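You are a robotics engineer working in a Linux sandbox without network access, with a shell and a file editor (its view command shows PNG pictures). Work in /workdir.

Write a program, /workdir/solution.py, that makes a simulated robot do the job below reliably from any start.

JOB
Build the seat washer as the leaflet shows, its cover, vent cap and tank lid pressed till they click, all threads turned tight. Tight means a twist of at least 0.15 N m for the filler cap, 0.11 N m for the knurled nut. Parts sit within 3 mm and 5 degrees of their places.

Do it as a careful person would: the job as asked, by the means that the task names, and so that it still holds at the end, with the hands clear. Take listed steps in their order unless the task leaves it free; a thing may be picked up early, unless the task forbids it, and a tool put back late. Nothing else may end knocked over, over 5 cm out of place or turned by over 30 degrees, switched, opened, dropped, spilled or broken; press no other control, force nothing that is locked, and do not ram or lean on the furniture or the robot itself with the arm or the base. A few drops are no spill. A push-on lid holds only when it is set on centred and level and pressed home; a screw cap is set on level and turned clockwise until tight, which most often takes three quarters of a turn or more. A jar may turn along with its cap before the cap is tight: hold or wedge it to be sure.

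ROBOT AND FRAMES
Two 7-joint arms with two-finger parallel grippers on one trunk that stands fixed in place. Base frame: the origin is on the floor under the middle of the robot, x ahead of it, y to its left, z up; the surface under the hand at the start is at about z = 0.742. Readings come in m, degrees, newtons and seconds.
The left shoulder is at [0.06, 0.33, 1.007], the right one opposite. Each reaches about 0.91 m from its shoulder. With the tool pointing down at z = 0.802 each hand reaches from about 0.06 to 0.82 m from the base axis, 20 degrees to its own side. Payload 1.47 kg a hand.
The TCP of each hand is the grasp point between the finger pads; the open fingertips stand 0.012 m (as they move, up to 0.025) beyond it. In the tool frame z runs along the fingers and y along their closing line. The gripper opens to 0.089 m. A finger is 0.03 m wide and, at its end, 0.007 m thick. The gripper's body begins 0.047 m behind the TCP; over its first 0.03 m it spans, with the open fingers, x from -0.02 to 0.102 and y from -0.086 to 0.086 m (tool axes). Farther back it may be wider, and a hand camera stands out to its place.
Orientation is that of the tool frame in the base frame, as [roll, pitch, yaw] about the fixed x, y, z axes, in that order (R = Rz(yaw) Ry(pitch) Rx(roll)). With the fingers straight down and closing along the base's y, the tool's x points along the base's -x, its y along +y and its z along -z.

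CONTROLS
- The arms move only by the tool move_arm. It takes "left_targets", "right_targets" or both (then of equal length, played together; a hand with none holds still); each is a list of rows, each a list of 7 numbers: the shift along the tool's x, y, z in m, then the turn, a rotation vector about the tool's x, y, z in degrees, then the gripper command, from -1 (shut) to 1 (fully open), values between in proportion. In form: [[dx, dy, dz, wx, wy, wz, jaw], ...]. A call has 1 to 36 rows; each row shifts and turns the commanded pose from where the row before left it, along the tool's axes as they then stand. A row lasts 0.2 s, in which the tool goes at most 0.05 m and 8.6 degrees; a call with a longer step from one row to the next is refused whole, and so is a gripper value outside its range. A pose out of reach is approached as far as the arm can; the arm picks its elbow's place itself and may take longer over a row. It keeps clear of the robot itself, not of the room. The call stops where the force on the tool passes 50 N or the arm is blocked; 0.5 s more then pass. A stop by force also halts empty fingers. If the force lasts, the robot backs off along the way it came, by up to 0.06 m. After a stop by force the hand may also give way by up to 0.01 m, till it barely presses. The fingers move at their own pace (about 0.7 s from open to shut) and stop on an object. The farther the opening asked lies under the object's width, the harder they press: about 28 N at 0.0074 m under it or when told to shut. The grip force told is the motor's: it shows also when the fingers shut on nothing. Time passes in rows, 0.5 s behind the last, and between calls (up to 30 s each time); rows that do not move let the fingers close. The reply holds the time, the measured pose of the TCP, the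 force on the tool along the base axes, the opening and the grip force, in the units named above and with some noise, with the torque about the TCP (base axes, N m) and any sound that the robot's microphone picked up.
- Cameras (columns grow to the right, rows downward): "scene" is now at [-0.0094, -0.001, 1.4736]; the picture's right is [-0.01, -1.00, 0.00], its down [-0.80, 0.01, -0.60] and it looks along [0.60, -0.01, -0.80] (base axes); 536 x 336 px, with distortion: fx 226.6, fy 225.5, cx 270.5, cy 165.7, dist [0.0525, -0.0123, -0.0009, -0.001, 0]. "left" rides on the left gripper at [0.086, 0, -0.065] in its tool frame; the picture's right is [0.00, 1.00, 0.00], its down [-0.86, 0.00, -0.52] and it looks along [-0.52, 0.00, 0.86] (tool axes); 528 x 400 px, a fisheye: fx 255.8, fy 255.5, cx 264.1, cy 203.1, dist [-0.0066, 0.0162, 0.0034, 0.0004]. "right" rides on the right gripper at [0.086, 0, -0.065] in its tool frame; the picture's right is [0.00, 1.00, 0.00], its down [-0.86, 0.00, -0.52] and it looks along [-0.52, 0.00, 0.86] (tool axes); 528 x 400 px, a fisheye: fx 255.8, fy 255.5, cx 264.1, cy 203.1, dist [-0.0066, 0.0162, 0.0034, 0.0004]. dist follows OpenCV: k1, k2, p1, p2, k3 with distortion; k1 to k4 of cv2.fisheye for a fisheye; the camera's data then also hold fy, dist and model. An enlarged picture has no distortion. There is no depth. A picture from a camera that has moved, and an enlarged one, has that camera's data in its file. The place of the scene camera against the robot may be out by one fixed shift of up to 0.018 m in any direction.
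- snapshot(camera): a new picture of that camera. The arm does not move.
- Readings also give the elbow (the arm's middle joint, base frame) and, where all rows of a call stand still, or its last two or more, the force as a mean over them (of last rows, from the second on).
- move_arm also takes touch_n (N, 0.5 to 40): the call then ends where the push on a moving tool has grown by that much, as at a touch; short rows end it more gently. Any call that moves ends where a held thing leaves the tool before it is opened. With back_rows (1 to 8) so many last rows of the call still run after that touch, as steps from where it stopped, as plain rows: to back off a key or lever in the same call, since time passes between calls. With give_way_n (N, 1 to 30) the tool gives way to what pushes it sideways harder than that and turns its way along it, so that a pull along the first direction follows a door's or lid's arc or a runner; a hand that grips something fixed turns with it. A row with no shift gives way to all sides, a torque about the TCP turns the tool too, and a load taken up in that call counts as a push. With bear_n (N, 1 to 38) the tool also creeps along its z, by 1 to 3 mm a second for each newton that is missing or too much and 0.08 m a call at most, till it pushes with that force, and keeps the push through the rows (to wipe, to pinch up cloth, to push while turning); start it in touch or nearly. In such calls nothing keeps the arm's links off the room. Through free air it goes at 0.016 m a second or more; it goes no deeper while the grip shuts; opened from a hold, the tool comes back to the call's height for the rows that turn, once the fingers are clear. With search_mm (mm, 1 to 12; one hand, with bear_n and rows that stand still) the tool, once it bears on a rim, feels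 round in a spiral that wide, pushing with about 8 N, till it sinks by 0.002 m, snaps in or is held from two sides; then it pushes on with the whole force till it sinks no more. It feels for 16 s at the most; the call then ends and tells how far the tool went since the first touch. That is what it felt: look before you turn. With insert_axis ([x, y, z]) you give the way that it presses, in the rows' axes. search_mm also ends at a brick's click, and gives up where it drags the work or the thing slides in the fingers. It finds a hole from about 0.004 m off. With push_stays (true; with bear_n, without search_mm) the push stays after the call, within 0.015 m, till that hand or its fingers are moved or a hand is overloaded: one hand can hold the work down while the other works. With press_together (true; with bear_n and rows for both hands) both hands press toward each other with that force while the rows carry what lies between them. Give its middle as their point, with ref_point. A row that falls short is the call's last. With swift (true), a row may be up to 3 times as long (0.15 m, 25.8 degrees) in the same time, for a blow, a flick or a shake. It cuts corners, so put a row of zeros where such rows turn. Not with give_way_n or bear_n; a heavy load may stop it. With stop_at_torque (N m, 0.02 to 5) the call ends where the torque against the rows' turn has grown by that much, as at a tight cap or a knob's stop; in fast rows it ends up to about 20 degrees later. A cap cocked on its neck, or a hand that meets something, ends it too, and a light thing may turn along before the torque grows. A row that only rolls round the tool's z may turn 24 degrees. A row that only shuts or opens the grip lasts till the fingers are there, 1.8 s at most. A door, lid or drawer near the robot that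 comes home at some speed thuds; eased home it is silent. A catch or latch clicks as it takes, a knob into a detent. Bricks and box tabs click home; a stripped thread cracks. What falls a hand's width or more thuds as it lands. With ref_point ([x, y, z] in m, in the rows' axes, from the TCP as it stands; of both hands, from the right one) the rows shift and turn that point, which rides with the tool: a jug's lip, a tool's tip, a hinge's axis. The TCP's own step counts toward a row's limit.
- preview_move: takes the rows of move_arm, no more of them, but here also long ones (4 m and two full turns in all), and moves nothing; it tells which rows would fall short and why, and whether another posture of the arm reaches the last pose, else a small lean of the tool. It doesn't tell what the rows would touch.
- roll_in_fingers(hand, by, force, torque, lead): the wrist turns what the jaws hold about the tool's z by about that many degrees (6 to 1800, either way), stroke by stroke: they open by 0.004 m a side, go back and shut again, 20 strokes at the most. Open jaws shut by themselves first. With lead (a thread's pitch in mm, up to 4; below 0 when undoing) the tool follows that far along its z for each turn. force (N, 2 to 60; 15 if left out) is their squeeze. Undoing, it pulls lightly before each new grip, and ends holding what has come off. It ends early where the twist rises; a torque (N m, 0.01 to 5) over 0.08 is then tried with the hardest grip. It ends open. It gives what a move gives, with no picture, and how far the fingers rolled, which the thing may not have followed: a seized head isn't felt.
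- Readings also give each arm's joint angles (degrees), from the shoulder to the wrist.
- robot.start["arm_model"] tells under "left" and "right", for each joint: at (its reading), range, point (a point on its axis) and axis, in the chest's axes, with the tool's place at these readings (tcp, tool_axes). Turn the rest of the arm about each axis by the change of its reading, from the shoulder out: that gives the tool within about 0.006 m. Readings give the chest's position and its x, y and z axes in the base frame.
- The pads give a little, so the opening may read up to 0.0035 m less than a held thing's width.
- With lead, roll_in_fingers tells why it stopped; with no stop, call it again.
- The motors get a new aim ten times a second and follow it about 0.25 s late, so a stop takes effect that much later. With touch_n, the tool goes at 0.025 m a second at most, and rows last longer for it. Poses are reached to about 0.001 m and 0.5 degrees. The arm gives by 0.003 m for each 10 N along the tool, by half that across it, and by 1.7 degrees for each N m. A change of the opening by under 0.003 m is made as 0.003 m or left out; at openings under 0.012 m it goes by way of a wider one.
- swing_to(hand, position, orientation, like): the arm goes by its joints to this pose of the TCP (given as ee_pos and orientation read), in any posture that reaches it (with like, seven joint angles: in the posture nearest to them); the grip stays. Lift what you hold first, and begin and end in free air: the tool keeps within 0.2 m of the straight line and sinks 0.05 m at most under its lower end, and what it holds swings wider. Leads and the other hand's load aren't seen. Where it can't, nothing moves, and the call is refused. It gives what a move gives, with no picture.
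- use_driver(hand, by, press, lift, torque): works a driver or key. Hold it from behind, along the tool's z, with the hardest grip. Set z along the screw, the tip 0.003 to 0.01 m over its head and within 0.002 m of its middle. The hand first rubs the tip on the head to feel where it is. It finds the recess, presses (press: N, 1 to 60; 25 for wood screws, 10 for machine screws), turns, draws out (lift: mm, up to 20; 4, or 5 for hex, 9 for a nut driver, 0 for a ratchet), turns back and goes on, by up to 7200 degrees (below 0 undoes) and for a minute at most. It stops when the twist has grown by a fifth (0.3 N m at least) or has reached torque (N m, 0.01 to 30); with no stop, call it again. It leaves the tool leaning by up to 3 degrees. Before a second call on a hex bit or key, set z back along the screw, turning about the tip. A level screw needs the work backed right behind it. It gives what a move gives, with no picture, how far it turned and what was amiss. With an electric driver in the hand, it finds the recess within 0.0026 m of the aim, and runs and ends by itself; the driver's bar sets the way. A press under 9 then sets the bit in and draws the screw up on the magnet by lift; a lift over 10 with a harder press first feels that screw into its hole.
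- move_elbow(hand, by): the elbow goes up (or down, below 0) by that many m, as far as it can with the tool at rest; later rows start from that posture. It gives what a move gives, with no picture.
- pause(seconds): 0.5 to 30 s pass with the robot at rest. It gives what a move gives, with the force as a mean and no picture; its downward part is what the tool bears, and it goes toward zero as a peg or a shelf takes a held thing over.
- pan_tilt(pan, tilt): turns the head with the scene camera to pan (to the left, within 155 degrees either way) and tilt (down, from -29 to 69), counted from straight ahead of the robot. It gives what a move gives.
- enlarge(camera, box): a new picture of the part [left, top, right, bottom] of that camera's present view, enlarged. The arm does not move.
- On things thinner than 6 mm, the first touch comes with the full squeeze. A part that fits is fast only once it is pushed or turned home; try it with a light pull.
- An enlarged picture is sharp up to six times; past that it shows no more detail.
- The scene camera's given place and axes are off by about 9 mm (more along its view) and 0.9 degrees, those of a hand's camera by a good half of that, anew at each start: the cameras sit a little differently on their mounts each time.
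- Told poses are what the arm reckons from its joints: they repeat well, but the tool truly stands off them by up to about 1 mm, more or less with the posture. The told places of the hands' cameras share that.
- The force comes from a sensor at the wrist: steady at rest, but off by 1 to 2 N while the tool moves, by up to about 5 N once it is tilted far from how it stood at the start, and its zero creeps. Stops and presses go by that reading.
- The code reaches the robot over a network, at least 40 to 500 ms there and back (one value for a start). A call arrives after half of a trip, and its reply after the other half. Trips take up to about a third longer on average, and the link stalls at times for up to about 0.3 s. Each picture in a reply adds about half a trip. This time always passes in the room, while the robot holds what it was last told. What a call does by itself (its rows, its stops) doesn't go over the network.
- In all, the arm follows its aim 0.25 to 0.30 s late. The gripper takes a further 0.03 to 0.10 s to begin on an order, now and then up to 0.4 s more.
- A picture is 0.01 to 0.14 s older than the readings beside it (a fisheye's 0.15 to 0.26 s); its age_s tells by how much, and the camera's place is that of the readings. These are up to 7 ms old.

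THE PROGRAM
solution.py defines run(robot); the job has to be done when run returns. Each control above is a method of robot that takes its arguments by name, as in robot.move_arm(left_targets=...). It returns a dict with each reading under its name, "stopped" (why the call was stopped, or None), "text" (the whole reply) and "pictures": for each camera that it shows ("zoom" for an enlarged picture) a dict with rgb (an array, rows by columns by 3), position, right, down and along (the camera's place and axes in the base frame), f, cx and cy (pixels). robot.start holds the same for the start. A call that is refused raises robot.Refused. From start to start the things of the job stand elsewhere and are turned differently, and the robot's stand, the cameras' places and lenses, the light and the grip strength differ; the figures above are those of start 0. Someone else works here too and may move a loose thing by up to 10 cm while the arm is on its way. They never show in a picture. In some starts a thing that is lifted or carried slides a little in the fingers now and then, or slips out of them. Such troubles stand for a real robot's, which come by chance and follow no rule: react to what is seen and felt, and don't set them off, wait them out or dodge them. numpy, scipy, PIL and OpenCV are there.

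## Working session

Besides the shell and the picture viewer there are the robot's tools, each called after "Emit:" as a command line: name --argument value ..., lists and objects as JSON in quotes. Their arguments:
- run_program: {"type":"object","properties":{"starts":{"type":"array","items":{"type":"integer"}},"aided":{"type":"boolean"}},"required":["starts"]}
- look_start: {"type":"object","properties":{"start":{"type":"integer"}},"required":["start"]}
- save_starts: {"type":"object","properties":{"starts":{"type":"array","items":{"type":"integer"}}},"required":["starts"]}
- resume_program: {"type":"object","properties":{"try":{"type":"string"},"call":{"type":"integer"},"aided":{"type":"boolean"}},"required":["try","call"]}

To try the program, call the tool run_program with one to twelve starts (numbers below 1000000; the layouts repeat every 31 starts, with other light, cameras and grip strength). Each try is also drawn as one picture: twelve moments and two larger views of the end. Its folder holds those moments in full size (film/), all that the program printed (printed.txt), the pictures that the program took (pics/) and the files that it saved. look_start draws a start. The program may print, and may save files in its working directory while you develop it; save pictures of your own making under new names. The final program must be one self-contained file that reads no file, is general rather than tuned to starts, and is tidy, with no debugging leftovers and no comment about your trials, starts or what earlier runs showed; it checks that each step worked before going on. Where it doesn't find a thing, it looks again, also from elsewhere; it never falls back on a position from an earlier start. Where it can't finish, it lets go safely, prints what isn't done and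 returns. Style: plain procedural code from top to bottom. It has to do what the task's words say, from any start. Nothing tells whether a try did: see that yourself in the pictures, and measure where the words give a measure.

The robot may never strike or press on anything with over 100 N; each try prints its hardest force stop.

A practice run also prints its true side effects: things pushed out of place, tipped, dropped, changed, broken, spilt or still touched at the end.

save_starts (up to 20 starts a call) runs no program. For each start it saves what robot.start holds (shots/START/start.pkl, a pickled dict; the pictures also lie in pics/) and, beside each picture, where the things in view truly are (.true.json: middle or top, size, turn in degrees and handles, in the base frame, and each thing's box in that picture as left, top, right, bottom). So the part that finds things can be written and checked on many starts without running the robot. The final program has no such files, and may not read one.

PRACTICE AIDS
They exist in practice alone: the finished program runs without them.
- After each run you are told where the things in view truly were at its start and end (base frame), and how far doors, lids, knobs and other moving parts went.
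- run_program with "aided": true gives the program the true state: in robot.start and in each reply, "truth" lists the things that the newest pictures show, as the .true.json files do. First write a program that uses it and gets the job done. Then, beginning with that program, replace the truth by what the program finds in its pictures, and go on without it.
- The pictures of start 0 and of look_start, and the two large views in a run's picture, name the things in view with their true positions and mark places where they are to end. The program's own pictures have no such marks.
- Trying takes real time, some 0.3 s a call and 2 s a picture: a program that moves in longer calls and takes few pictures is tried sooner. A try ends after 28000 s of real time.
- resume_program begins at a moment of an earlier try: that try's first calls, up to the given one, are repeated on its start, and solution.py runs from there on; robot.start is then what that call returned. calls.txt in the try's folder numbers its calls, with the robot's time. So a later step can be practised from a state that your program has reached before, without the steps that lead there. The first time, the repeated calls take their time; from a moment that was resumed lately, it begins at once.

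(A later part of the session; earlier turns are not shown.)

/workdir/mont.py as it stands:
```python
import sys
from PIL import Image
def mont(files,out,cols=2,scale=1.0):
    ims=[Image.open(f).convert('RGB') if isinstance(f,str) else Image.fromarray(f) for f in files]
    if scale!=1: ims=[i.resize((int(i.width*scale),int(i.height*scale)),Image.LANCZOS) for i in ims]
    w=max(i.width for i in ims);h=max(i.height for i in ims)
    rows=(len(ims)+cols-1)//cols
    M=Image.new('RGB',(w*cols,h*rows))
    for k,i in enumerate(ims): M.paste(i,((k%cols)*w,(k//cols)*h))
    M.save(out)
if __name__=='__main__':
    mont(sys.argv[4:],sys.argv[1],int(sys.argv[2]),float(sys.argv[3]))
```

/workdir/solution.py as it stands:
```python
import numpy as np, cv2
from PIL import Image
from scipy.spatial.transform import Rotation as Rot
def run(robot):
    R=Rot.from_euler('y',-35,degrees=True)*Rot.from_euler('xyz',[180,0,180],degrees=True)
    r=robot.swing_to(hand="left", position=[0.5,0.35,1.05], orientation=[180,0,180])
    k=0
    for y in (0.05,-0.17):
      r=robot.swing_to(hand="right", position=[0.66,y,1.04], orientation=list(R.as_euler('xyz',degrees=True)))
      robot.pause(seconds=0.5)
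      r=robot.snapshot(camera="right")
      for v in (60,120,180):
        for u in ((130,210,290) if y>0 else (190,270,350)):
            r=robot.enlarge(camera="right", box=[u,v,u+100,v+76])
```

View /workdir/v.png

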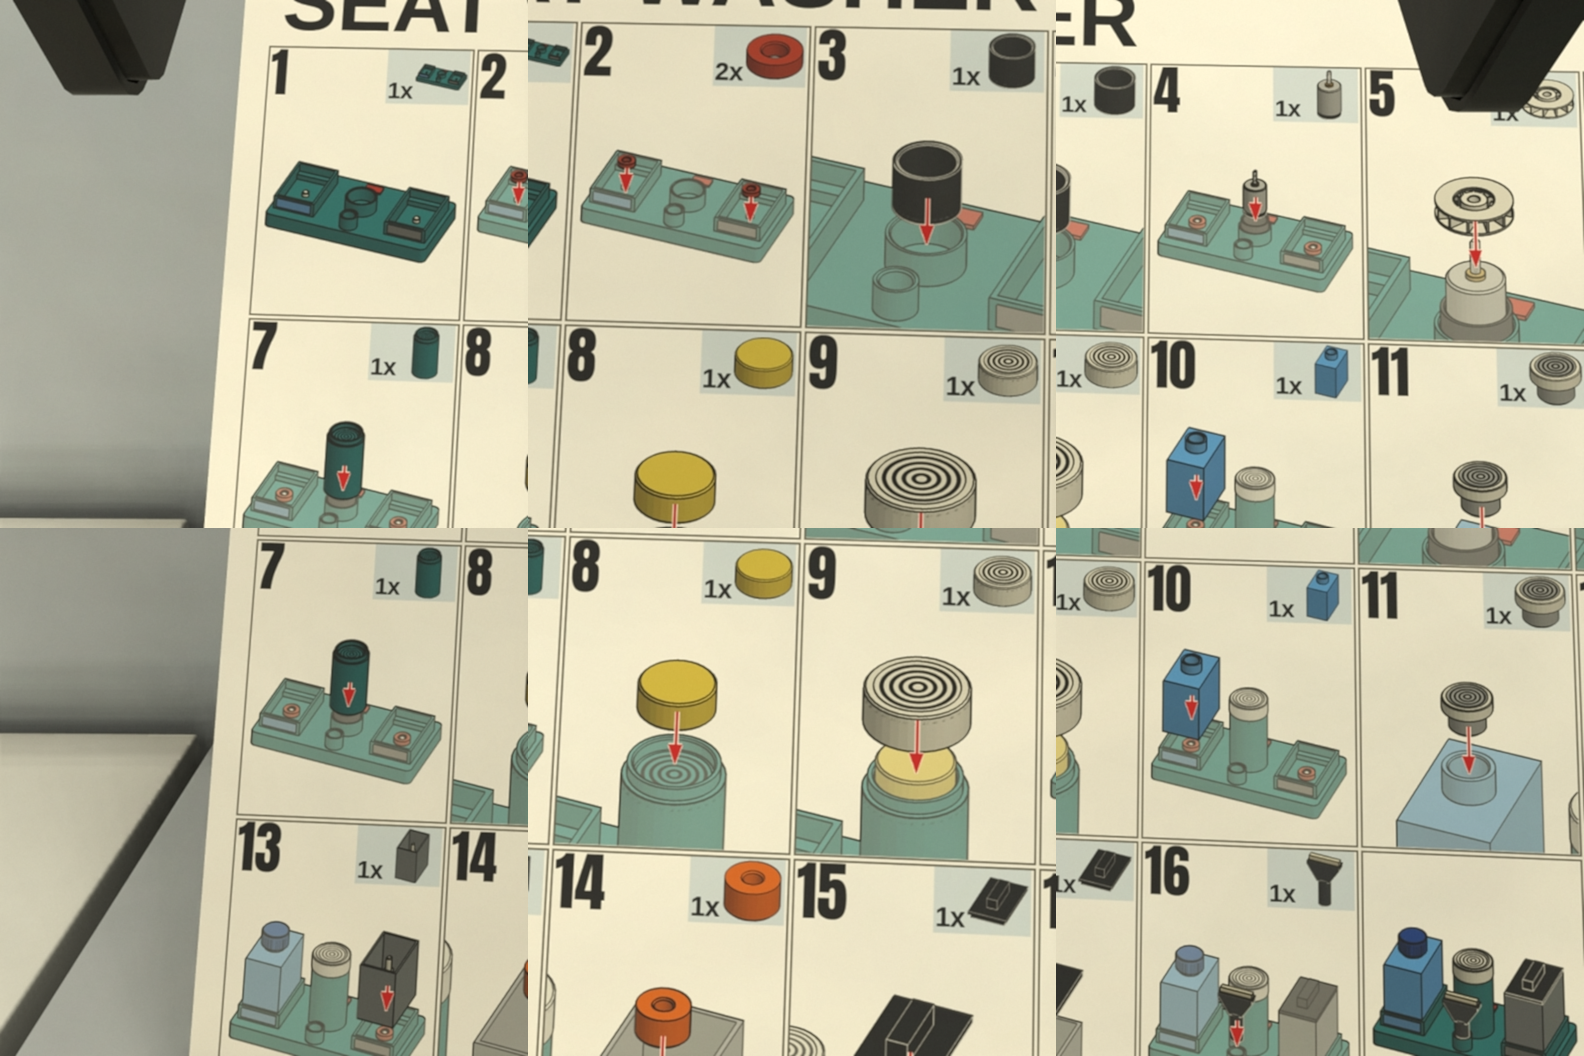

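View /workdir/v2.png

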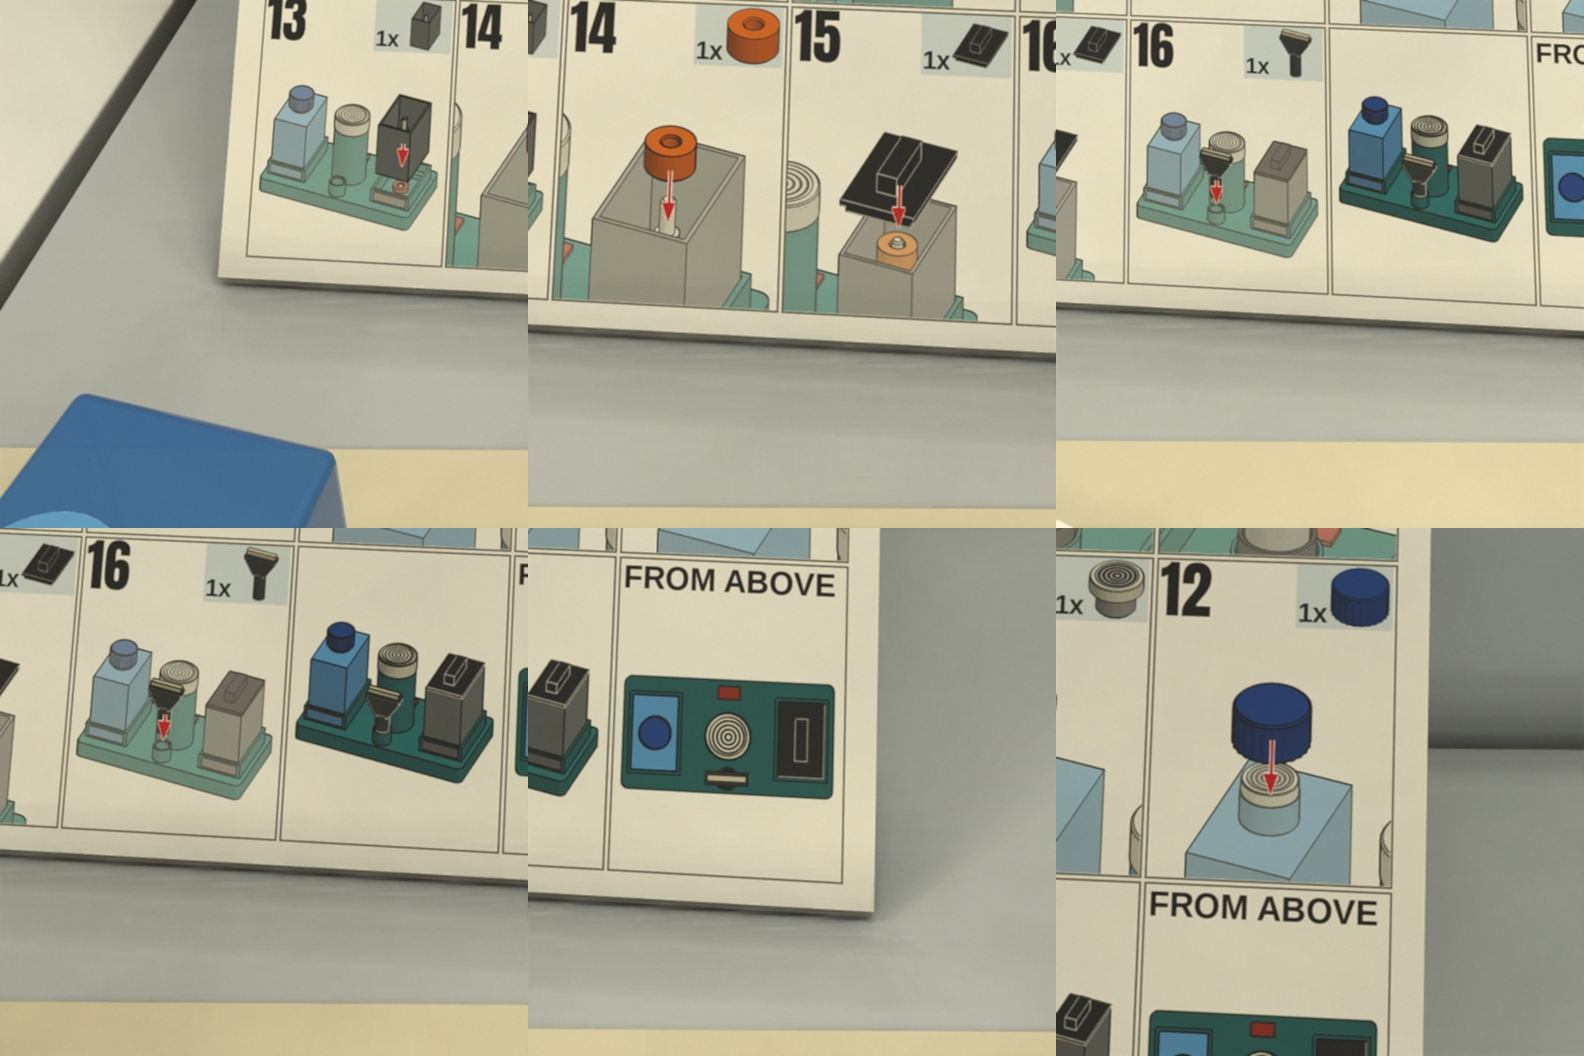

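```bash
cd /workdir
python3 - <<'E'
import pickle,numpy as np
from mont import mont
ims=[]
for s in range(16):
    d=pickle.load(open(f'/workdir/shots/{s}/start.pkl','rb'))
    ims.append(d['pictures']['scene']['rgb'])
    print(s,d['left_ee_pos'],d['right_ee_pos'],d['chest position'],d['head pan, tilt'],np.round(d['pictures']['scene']['position'],3), d['pictures']['scene']['f'],d['pictures']['left']['f'],d['pictures']['left']['rgb'].shape)
mont(ims[:12],'v.png',3)
E
```

```text
0 [0.5638, 0.2366, 0.9893] [0.4304, -0.1723, 1.0704] [0.0002, 0.0001, 1.0071] [-0.6, 53.0] [-9.000e-03 -1.000e-03  1.474e+00] 226.6 255.8 (400, 528, 3)
1 [0.4283, 0.1747, 1.0072] [0.4476, -0.1176, 1.0426] [0.0002, -0.0001, 1.0071] [-21.3, 46.0] [-0.007 -0.037  1.486] 207.1 255.8 (400, 528, 3)
2 [0.4519, 0.1005, 1.0199] [0.4053, -0.2231, 1.0897] [-0.0002, -0.0001, 1.0071] [-4.2, 51.0] [-0.007 -0.007  1.477] 247.1 255.8 (400, 528, 3)
3 [0.4468, 0.1222, 1.0079] [0.4248, -0.251, 1.0044] [0.0001, 0.0002, 1.007] [-11.0, 49.0] [-0.006 -0.019  1.48 ] 207.0 255.8 (400, 528, 3)
4 [0.602, 0.2395, 0.9961] [0.359, -0.1557, 1.0963] [-0.0001, -0.0001, 1.0068] [-2.1, 50.7] [-0.006 -0.004  1.477] 211.2 255.8 (400, 528, 3)
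5 [0.4515, 0.1021, 1.0169] [0.438, -0.3221, 1.0127] [0.0, -0.0001, 1.0069] [-12.5, 50.3] [-0.008 -0.021  1.478] 262.5 255.8 (400, 528, 3)
6 [0.3917, 0.2467, 1.096] [0.3843, -0.0756, 1.0856] [0.0001, 0.0, 1.0069] [5.4, 49.4] [-0.005  0.009  1.48 ] 244.9 255.8 (400, 528, 3)
7 [0.4276, 0.1776, 1.0748] [0.3845, -0.2569, 1.0949] [0.0, -0.0001, 1.007] [-6.1, 45.4] [-0.    -0.011  1.486] 269.8 255.8 (400, 528, 3)
8 [0.4449, 0.1276, 0.9911] [0.4288, -0.1745, 1.0597] [0.0, -0.0001, 1.0071] [-15.1, 53.9] [-0.014 -0.024  1.472] 258.1 255.8 (400, 528, 3)
9 [0.3769, 0.2687, 1.0684] [0.3809, -0.0893, 1.0805] [-0.0001, 0.0001, 1.007] [6.5, 48.4] [-0.004  0.011  1.481] 200.6 255.8 (400, 528, 3)
10 [0.4196, 0.1952, 1.0635] [0.4014, -0.2301, 1.0903] [0.0, 0.0, 1.0071] [-8.1, 51.6] [-0.008 -0.013  1.476] 214.4 255.8 (400, 528, 3)
11 [0.4371, 0.2445, 1.0891] [0.4426, -0.1351, 1.0617] [-0.0001, 0.0, 1.007] [-3.7, 52.2] [-0.008 -0.006  1.475] 279.6 255.8 (400, 528, 3)
12 [0.3668, 0.1375, 1.0802] [0.4291, -0.1734, 1.0348] [0.0002, 0.0, 1.0071] [3.0, 50.7] [-0.006  0.005  1.477] 228.0 255.8 (400, 528, 3)
13 [0.448, 0.1153, 1.0519] [0.4822, -0.229, 1.001] [-0.0001, -0.0, 1.007] [-6.2, 49.8] [-0.006 -0.01   1.479] 222.3 255.8 (400, 528, 3)
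14 [0.4138, 0.269, 1.0838] [0.4421, -0.1372, 0.9915] [-0.0, 0.0001, 1.007] [7.0, 45.4] [-0.     0.012  1.487] 268.4 255.8 (400, 528, 3)
15 [0.4999, 0.4022, 1.0113] [0.3898, -0.039, 1.0701] [0.0001, 0.0002, 1.007] [9.0, 52.2] [-0.009  0.015  1.475] 248.1 255.8 (400, 528, 3)
```

View /workdir/v.png

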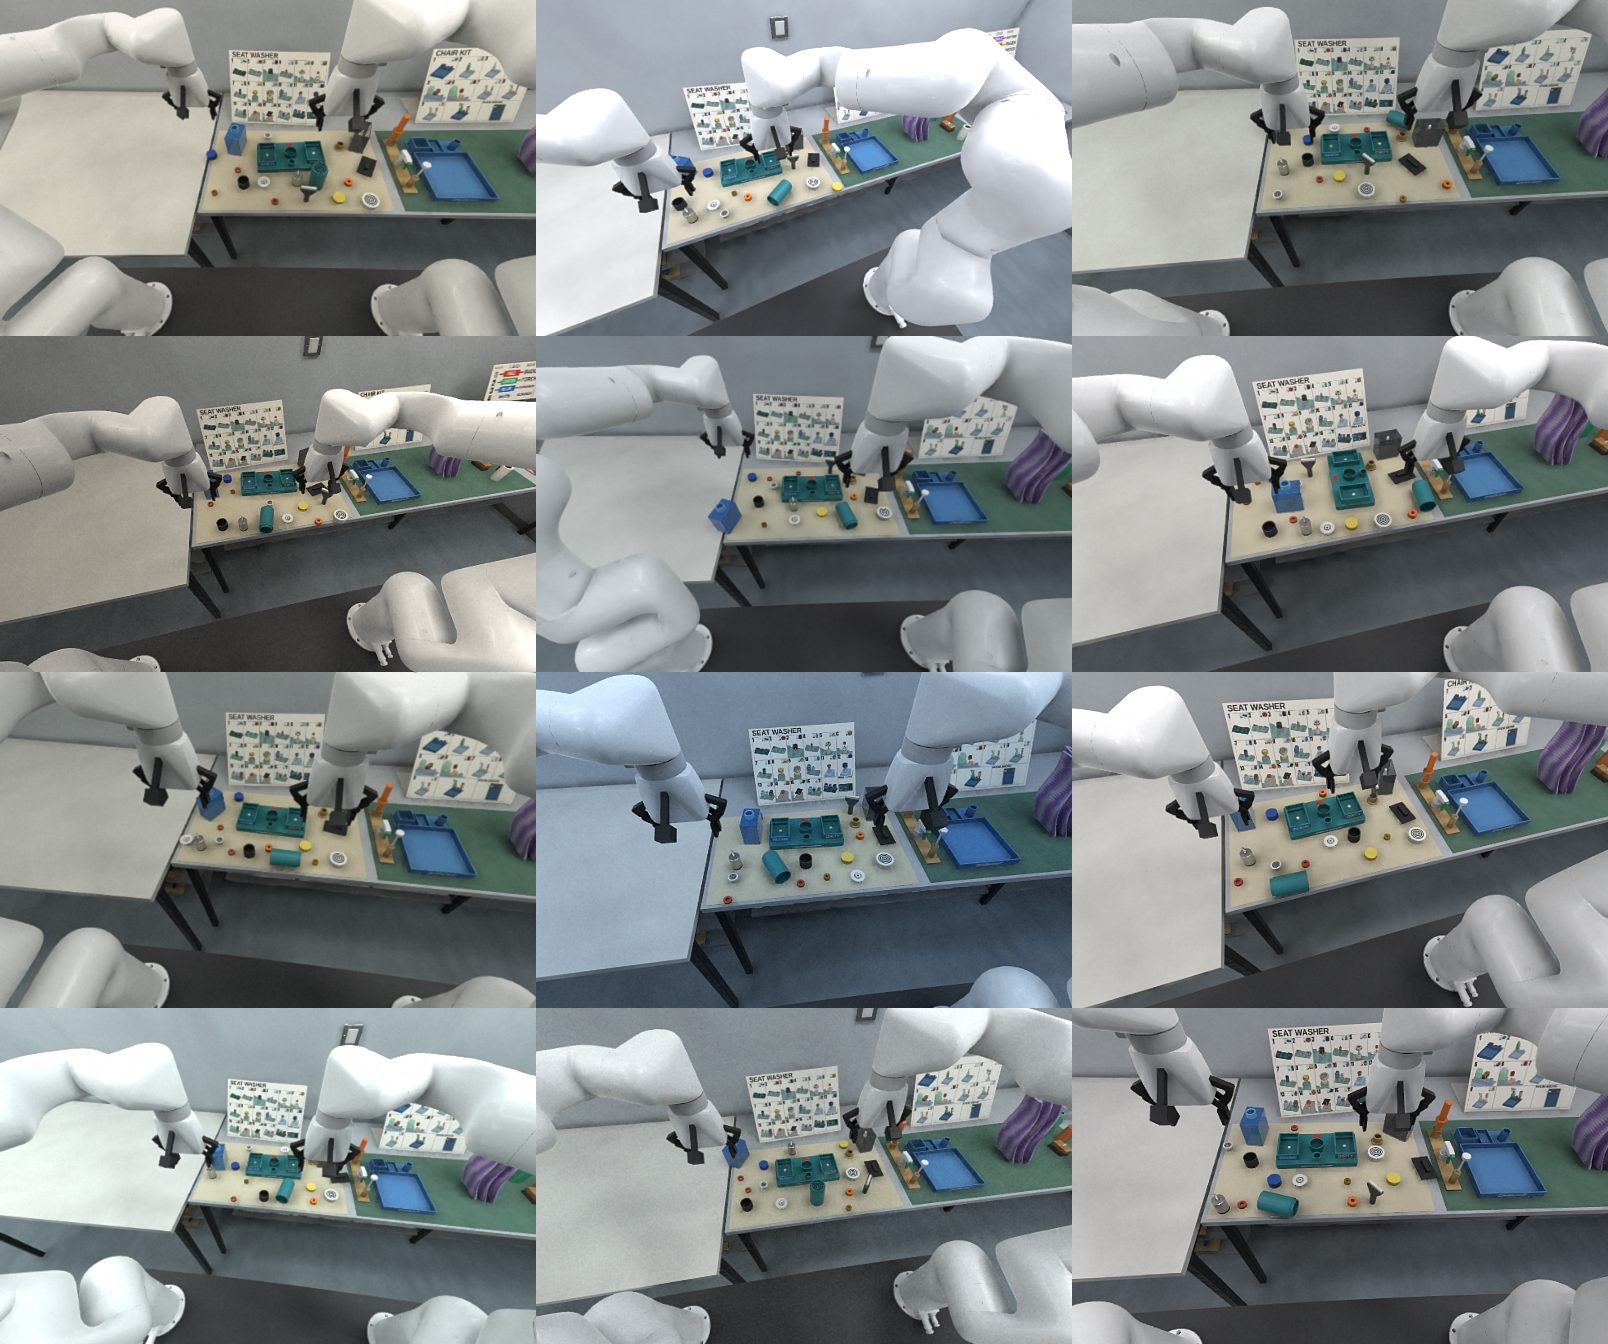

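```bash
cd /workdir; cat > lib0.py <<'E'
import numpy as np, cv2, pickle
from PIL import Image
from scipy.spatial.transform import Rotation as Rot
np.set_printoptions(precision=4, suppress=True, linewidth=160)
S={}
def note(r):
    if 'left_ee_pos' in r: S['r']=r
    return r
def pose(h):
    r=S['r']; return np.array(r[h+'_ee_pos']), Rot.from_euler('xyz',r[h+'_orientation'],degrees=True).as_matrix()
def down(yaw=0,tilt=0):
    return (Rot.from_euler('z',yaw,degrees=True)*Rot.from_euler('y',-tilt,degrees=True)*Rot.from_euler('xyz',[180,0,180],degrees=True)).as_matrix()
def jaw(g): return float(np.clip(g/0.0888*2-1,-1,1))
def rows_to(p0,R0,p,R,j,step=0.045,astep=8.0,n=1):
    w=Rot.from_matrix(R0.T@R).as_rotvec(degrees=True)
    n=int(max(n,np.ceil(np.linalg.norm(p-p0)/step),np.ceil(np.linalg.norm(w)/astep)))
    out=[];Rc=R0
    for i in range(n):
        out.append([*map(float,Rc.T@(p-p0)/n),*map(float,w/n),j]); Rc=Rc@Rot.from_rotvec(w/n,degrees=True).as_matrix()
    return out
def go(h,p,R=None,g=None,step=0.045,n=1,still=0,**kw):
    p0,R0=pose(h)
    if g is not None: S[h+'g']=g
    rows=rows_to(p0,R0,np.array(p,float),R0 if R is None else R,jaw(S.get(h+'g',0.0888)),step,n=n)
    rows+=[[0,0,0,0,0,0,rows[-1][6]]]*still
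    while rows:
        r=note(S['robot'].move_arm(**{h+'_targets':rows[:36]},**kw)); rows=rows[36:]
        if r['stopped']: break
    return r
def grip(h,g):
    S[h+'g']=g
    return note(S['robot'].move_arm(**{h+'_targets':[[0,0,0,0,0,0,jaw(g)]]}))
def swing(h,p,R,like=None):
    kw={} if like is None else {'like':like}
    return note(S['robot'].swing_to(hand=h,position=[float(v) for v in p],orientation=[float(v) for v in Rot.from_matrix(R).as_euler('xyz',degrees=True)],**kw))
def init(robot):
    S['robot']=robot; S['r']=robot.start
def axes(pic): return np.array([pic['right'],pic['down'],pic['along']],float).T
def project(pic,P):
    q=(np.asarray(P,float)-pic['position'])@axes(pic)
    if pic.get('model')=='fisheye':
        r=np.hypot(q[...,0],q[...,1])+1e-12; t=np.arctan2(r,q[...,2]); k=pic['dist']
        s=t*(1+k[0]*t**2+k[1]*t**4+k[2]*t**6+k[3]*t**8)/r
        x,y=q[...,0]*s,q[...,1]*s
    else:
        x,y=q[...,0]/q[...,2],q[...,1]/q[...,2]
        if 'dist' in pic:
            k=pic['dist'];r2=x*x+y*y;d=1+k[0]*r2+k[1]*r2**2+k[4]*r2**3
            x,y=x*d+2*k[2]*x*y+k[3]*(r2+2*x*x),y*d+k[2]*(r2+2*y*y)+2*k[3]*x*y
    return np.stack([pic['f']*x+pic['cx'],pic.get('fy',pic['f'])*y+pic['cy']],-1)
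def cam_now(h):
    p,R=pose(h); c=dict(S['robot'].start['pictures'][h]); 
    r0=S['robot'].start; p0=np.array(r0[h+'_ee_pos']); R0=Rot.from_euler('xyz',r0[h+'_orientation'],degrees=True).as_matrix()
    c['position']=p+R@R0.T@(c['position']-p0)
    for k in ('right','down','along'): c[k]=R@R0.T@c[k]
    return c
def zoom_at(h,P,half):
    c=cam_now(h); u=project(c,P); s=half/np.linalg.norm(np.array(P)-c['position'])*c['f']
    box=[int(max(0,u[0]-s)),int(max(0,u[1]-s)),int(min(528,u[0]+s)),int(min(400,u[1]+s))]
    r=S['robot'].enlarge(camera=h,box=box); pic=r['pictures']['zoom']; pic['tool']=pose(h); pic['hand']=h; pic['truth']=r.get('truth')
    return pic
def snap(h):
    r=S['robot'].snapshot(camera=h); pic=r['pictures'][h]
    if h!='scene': pic['tool']=pose(h)
    pic['hand']=h; pic['truth']=r.get('truth')
    return pic
def show(h,tag=''):
    r=S['r']; print(tag,'t',r['clock'],r[h+'_ee_pos'],r[h+'_orientation'],'F',r[h+'_contact_force'],'T',r[h+'_wrist_torque'],'gap',r[h+'_finger_gap'],r[h+'_grasp_force'],'stop',r['stopped'],{k:v for k,v in r.items() if k not in S['robot'].start and k not in('truth',)})
E
cat > e.py <<'E'
def run(robot):
    init(robot)
    print(type(robot.start['truth']), len(robot.start['truth']), [t['name'] for t in robot.start['truth']])
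    parts={'seal':(0.382,-0.011,0.746),'boot':(0.453,0.106,0.76),'impeller':(0.462,0.031,0.748),'nut':(0.415,0.21,0.748),'cap':(0.594,0.249,0.754),'strainer':(0.7,0.02,0.753),'clean':(0.648,0.149,0.80),
    'motor':(0.463,-0.093,0.782),'cover':(0.458,-0.165,0.80),'foam':(0.396,-0.238,0.751),'nozzle':(0.39,-0.122,0.786),'float':(0.462,-0.286,0.751),'lid':(0.54,-0.373,0.756),'waste':(0.664,-0.361,0.79),'vent':(0.385,-0.345,0.755),'stand':(0.615,-0.275,0.755)}
    big={'clean':0.08,'cover':0.075,'lid':0.065,'waste':0.08,'motor':0.05,'nozzle':0.055,'vent':0.05}
    out={}
    r=go('left',[0.45,0.45,1.05],down()); show('left'); print(r['pictures'].keys(), r['text'])
    for n,P in parts.items():
        P=np.array(P)
        z=0.90 if n not in big else 0.93
        r=go('right',[P[0]-0.03,P[1],z],down(0,10),still=1); show('right',n)
        out[n]=zoom_at('right',P,big.get(n,0.035))
    print([t['name'] for t in out['vent']['truth']])
    pickle.dump(out,open('out.pkl','wb'))
E
cat lib0.py e.py > solution.py
```

```text
(no output)
```

Emit:
run_program --starts '[0]' --aided true

```text
start 0: the program ran to its end; ended at 39 s after 33 calls; force stops 0; side effects: none; picture: runs/006_start0/film.png
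truly, at the start (base frame, m): washer base middle [0.586, -0.073, 0.766], turned -87.0 degrees; tank seal middle [0.382, -0.011, 0.746], turned -57.0 degrees; tank seal middle [0.521, 0.136, 0.746], turned -7.0 degrees; clean tank middle [0.648, 0.149, 0.799], turned 78.0 degrees; strainer middle [0.7, 0.02, 0.753], turned -45.0 degrees; waste tank middle [0.664, -0.361, 0.79], turned 71.0 degrees; float middle [0.462, -0.286, 0.751], turned -85.0 degrees; motor boot middle [0.453, 0.106, 0.76], turned 82.0 degrees; motor middle [0.463, -0.093, 0.782], turned 117.0 degrees; impeller middle [0.462, 0.031, 0.748], turned 106.0 degrees; foam filter middle [0.396, -0.238, 0.751], turned -7.0 degrees; brush nozzle middle [0.39, -0.122, 0.786], turned 82.0 degrees; filler cap middle [0.594, 0.249, 0.754], turned -25.0 degrees; tank lid middle [0.54, -0.373, 0.756], turned -117.0 degrees; knurled nut middle [0.415, 0.21, 0.748], turned 31.0 degrees; motor cover middle [0.458, -0.165, 0.794], turned -95.0 degrees
truly, at the end (base frame, m): washer base middle [0.586, -0.073, 0.766], turned -87.0 degrees; tank seal middle [0.382, -0.011, 0.746], turned -57.0 degrees; tank seal middle [0.521, 0.136, 0.746], turned -7.0 degrees; clean tank middle [0.648, 0.149, 0.799], turned 78.0 degrees; strainer middle [0.7, 0.02, 0.753], turned -45.0 degrees; waste tank middle [0.664, -0.361, 0.79], turned 71.0 degrees; float middle [0.462, -0.286, 0.751], turned -85.0 degrees; motor boot middle [0.453, 0.106, 0.76], turned 82.0 degrees; motor middle [0.463, -0.093, 0.782], turned 117.0 degrees; impeller middle [0.462, 0.031, 0.748], turned 106.0 degrees; foam filter middle [0.396, -0.238, 0.751], turned -7.0 degrees; brush nozzle middle [0.39, -0.122, 0.786], turned 82.0 degrees;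 filler cap middle [0.594, 0.249, 0.754], turned -25.0 degrees; tank lid middle [0.54, -0.373, 0.756], turned -117.0 degrees; knurled nut middle [0.415, 0.21, 0.748], turned 31.0 degrees; motor cover middle [0.458, -0.165, 0.794], turned -95.0 degrees
pproached as far as the arm can': 'row 5 (row 5: the arm is stretched; short by 0.037 m and 0.0 degrees)', "right joints allow a turn about the tool's z of": [310.0, -40.0]}
strainer t 15.8 [0.6699, 0.0202, 0.9007] [-180.0, 10.2, 179.7] F [0.0, 0.2, 0.2] T [-0.01, 0.01, -0.01] gap 0.0888 0.0 stop None {"right joints allow a turn about the tool's z of": [350.0, -20.0]}
clean t 17.9 [0.6178, 0.1489, 0.9293] [-180.0, 10.1, 179.8] F [0.2, 0.0, 0.2] T [-0.01, 0.03, 0.01] gap 0.0888 0.1 stop None {"right joints allow a turn about the tool's z of": [320.0, -30.0]}
motor t 20.8 [0.4336, -0.0948, 0.931] [-180.0, 9.9, -179.8] F [0.0, 0.1, 0.0] T [-0.01, 0.0, 0.0] gap 0.0888 0.0 stop None {"right joints allow a turn about the tool's z of": [310.0, -70.0]}
cover t 22.6 [0.4281, -0.1645, 0.9301] [-180.0, 9.9, -179.8] F [-0.1, 0.1, 0.0] T [-0.01, -0.01, 0.0] gap 0.0888 0.0 stop None {"right joints allow a turn about the tool's z of": [330.0, -70.0]}
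foam t 24.5 [0.3661, -0.2382, 0.9] [179.9, 10.0, 179.7] F [0.0, 0.1, 0.0] T [0.0, 0.01, 0.0] gap 0.0888 0.0 stop None {"right joints allow a turn about the tool's z of": [360.0, -60.0]}
nozzle t 26.6 [0.3594, -0.1211, 0.9296] [-180.0, 10.1, -179.8] F [0.2, -0.1, 0.2] T [0.02, 0.04, 0.0] gap 0.0888 0.1 stop None {"right joints allow a turn about the tool's z of": [360.0, -80.0]}
float t 28.9 [0.4322, -0.2875, 0.9] [-180.0, 10.0, -179.8] F [0.2, 0.0, 0.1] T [0.01, 0.04, 0.0] gap 0.0888 0.1 stop None {"right joints allow a turn about the tool's z of": [360.0, -50.0]}
lid t 30.9 [0.5093, -0.373, 0.9305] [-179.9, 10.0, 179.8] F [0.0, 0.1, 0.0] T [-0.01, 0.01, -0.01] gap 0.0888 0.1 stop None {"right joints allow a turn about the tool's z of": [360.0, -30.0]}
waste t 32.8 [0.6342, -0.36, 0.9304] [-179.9, 10.0, 179.8] F [0.1, 0.1, 0.1] T [-0.01, 0.02, 0.0] gap 0.0888 0.1 stop None {"right joints allow a turn about the tool's z of": [350.0, -30.0]}
vent t 35.5 [0.3552, -0.3462, 0.9298] [-179.9, 10.1, -179.7] F [0.0, 0.0, 0.1] T [0.0, 0.01, 0.0] gap 0.0888 0.1 stop None {"right joints allow a turn about the tool's z of": [360.0, -40.0]}
stand t 38.2 [0.5852, -0.2753, 0.8999] [179.8, 9.7, 179.8] F [-0.2, 0.0, 0.2] T [0.01, -0.02, 0.0] gap 0.0888 0.1 stop None {"right joints allow a turn about the tool's z of": [340.0, -40.0]}
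['washer base', 'tank seal', 'tank seal', 'clean tank', 'strainer', 'waste tank', 'float', 'motor boot', 'motor', 'impeller', 'foam filter', 'brush nozzle', 'filler cap', 'tank lid', 'knurled nut', 'motor cover']
```

```bash
cd /workdir; ls runs/006_start0; head -c 2500 runs/006_start0/printed.txt; python3 - <<'E'
import pickle,numpy as np
from mont import mont
o=pickle.load(open('runs/006_start0/out.pkl','rb'))
mont([v['rgb'][::-1,::-1] for v in o.values()],'v.png',4,0.75)
print([(k,v['rgb'].shape,v['f']) for k,v in o.items()])
E
```

```text
calls.txt
film
film.png
out.pkl
pics
printed.txt
solution.py
<class 'list'> 16 ['washer base', 'tank seal', 'tank seal', 'clean tank', 'strainer', 'waste tank', 'float', 'motor boot', 'motor', 'impeller', 'foam filter', 'brush nozzle', 'filler cap', 'tank lid', 'knurled nut', 'motor cover']
 t 1.9 [0.4498, 0.4501, 1.0504] [-179.8, 0.1, -180.0] F [-0.2, -0.3, 0.0] T [0.03, -0.02, 0.0] gap 0.0888 0.0 stop None {"left joints allow a turn about the tool's z of": [30.0, -360.0]}
dict_keys([]) clock: 1.9
left_ee_pos: [0.4498, 0.4501, 1.0504]
left_orientation: [-179.8, 0.1, -180.0]
left_contact_force: [-0.2, -0.3, 0.0]
left_wrist_torque: [0.03, -0.02, 0.0]
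left_finger_gap: 0.0888
left_grasp_force: 0.0
left_joint angles: [75.1, -52.9, -60.8, 114.0, -44.3, 96.1, -158.2]
left_elbow: [0.0481, 0.5532, 1.2041]
right_ee_pos: [0.4305, -0.1724, 1.0704]
right_orientation: [-180.0, 0.1, -180.0]
right_contact_force: [0.0, 0.1, -0.2]
right_wrist_torque: [-0.01, 0.0, 0.0]
right_finger_gap: 0.0888
right_grasp_force: 0.1
right_joint angles: [84.0, -25.3, -49.0, 114.7, -19.1, 82.8, -139.7]
right_elbow: [0.09, -0.428, 1.2871]
left joints allow a turn about the tool's z of: [30.0, -360.0]
chest position: [0.0002, -0.0, 1.0071]
chest axes: [[1.0, 0.0001, 0.0], [-0.0001, 1.0, 0.0001], [0.0, -0.0001, 1.0]]
head pan, tilt: [-0.6, 53.0]
seal t 4.0 [0.3515, -0.0106, 0.8995] [-179.8, 9.9, 179.9] F [-0.2, 0.1, 0.0] T [-0.02, -0.02, 0.0] gap 0.0888 0.1 stop None {"right joints allow a turn about the tool's z of": [290.0, -60.0]}
boot t 6.2 [0.4237, 0.1059, 0.9007] [179.8, 10.2, 179.8] F [-0.3, 0.2, 0.0] T [-0.03, -0.05, 0.0] gap 0.0888 0.0 stop None {"right joints allow a turn about the tool's z of": [340.0, -50.0]}
impeller t 8.1 [0.4325, 0.0308, 0.8998] [179.9, 9.9, -179.8] F [0.1, 0.1, 0.0] T [-0.01, 0.02, 0.0] gap 0.0888 0.1 stop None {"right joints allow a turn about the tool's z of": [350.0, -40.0]}
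nut t 10.6 [0.3848, 0.2102, 0.8996] [-179.9, 9.9, -179.9] F [-0.3, 0.2, 0.2] T [-0.02, -0.04, -0.01] gap 0.0888 0.1 stop None {"right joints allow a turn about the tool's z of": [320.0, -60.0]}
cap t 13.0 [0.5279, 0.2403, 0.9003] [-180.0, 10.0, -179.9] F [0.1, 0.2, 0.0] T [-0.02, 0.0, -0.01] gap 0.0888 0.0 stop None {'right hand out of reach, approached as far as the arm can': 'row 5 (row 5: the arm is stretched; short by 0.037 m and 0.0 degrees)', "right joints allow a turn about the tool's z of": [310.0, -40.0]}
strainer t 15.8 [0.6699, 0.0202, 0.9007] [-180.0, 10.2, 179.7] F [0.0, 0.2, 0.2] T [-0.01, 0.01, -0.01] gap 0.0888 0.0 stop None {"right [('seal', (528, 528, 3), 1721.9), ('boot', (528, 528, 3), 1644.0), ('impeller', (528, 528, 3), 1699.7), ('nut', (528, 528, 3), 1702.4), ('cap', (528, 528, 3), 1871.7), ('strainer', (528, 528, 3), 1683.4), ('clean', (528, 528, 3), 630.3), ('motor', (528, 528, 3), 1163.1), ('cover', (528, 528, 3), 682.9), ('foam', (528, 528, 3), 1683.4), ('nozzle', (528, 528, 3), 1030.1), ('float', (528, 528, 3), 1680.7), ('lid', (528, 528, 3), 940.9), ('waste', (528, 528, 3), 657.8), ('vent', (528, 528, 3), 1250.1), ('stand', (528, 528, 3), 1667.4)]
```

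View /workdir/v.png

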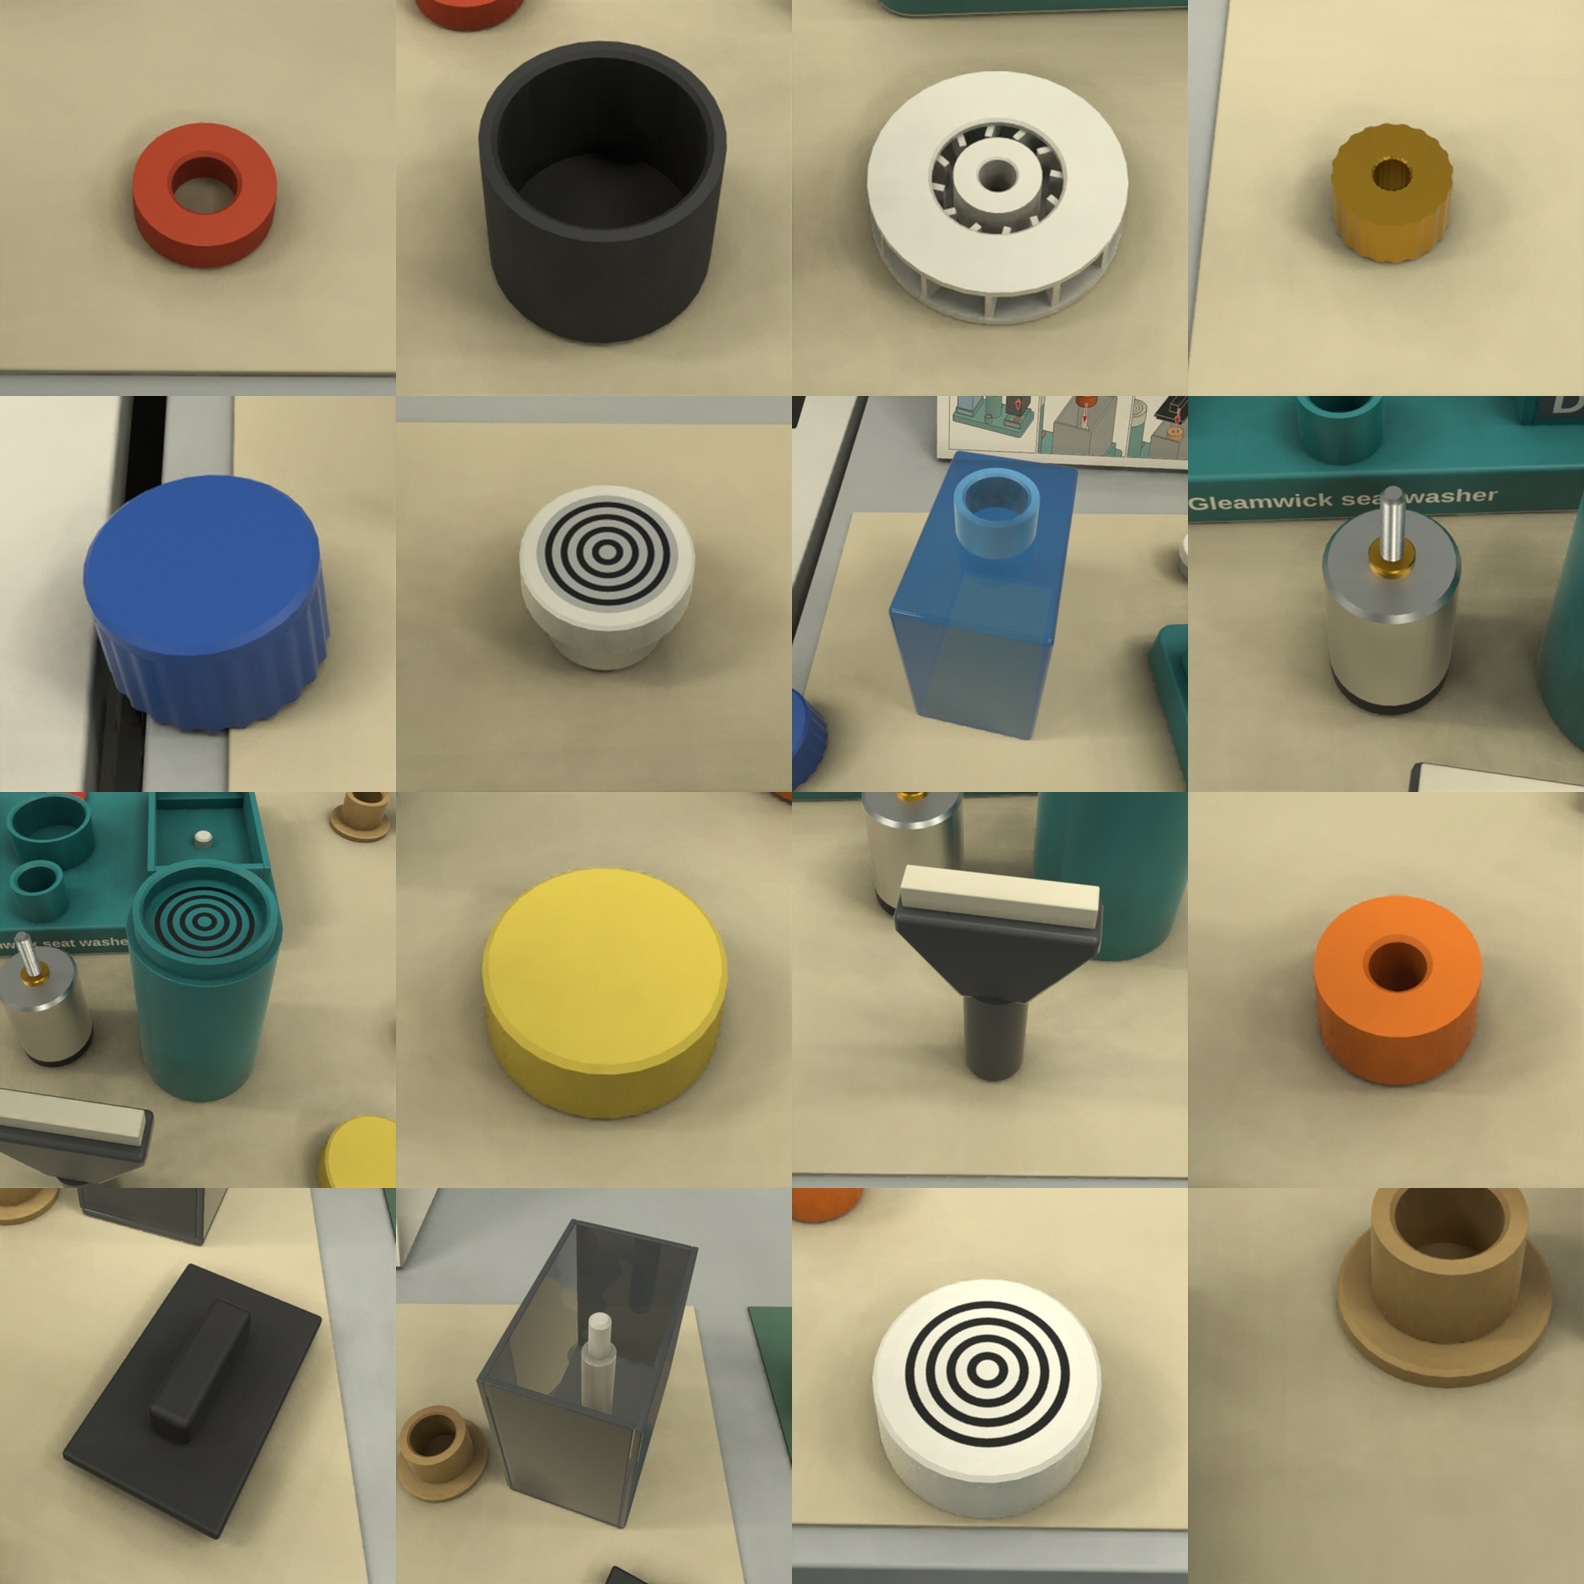

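```bash
cd /workdir
cat > e.py <<'E'
def sh(h,tag=''):
    r=S['r']; print(tag,r['clock'],r[h+'_ee_pos'],r[h+'_orientation'],r[h+'_joint angles'])
def run(robot):
    init(robot)
    h='right'
    go('left',[0.40,0.50,1.05],down())
    go(h,[0.5,-0.07,1.0],down()); sh(h,'go')
    for i in range(2):
        note(robot.move_arm(right_targets=[[0,0,0,0,0,0,1]]*2)); sh(h,'zero')
    note(robot.move_arm(right_targets=[[0,0.045,0,0,0,0,1]]*3)); sh(h,'+.135')
    note(robot.move_arm(right_targets=[[0,-0.045,0,0,0,0,1]]*3)); sh(h,'-.135')
    note(robot.pause(seconds=1)); sh(h,'pause')
    for i in range(3):
        note(robot.move_arm(right_targets=[[0,0.0003,0,0,0,0,1]])); sh(h,'+.0003')
    B=np.array([0.586,-0.073,0.77])
    out=[]
    for h,views in (('right',[(0,0),(0,30),(45,15),(90,0),(90,30),(-60,15),(-120,15),(-170,10)]),('left',[(0,0),(0,30),(-45,15),(-90,0),(-90,30),(60,15),(120,15)])):
        if h=='left': go('right',[0.4,-0.5,1.05],down(-80));
        for yaw,tilt in views:
            R=down(yaw,-tilt)
            d=R@np.array([-0.52,0,0.86]); d=d+R@np.array([0.15,0,0.09]); d/=np.linalg.norm(d)
            p=B-0.30*d-R@np.array([0.086,0,-0.065])
            r=go(h,p,R,still=3); sh(h,(yaw,tilt,p))
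            out.append(snap(h)); out.append(zoom_at(h,B,0.15))
    pickle.dump(out,open('out.pkl','wb'))
E
cat lib0.py e.py > solution.py
```

```text
(no output)
```

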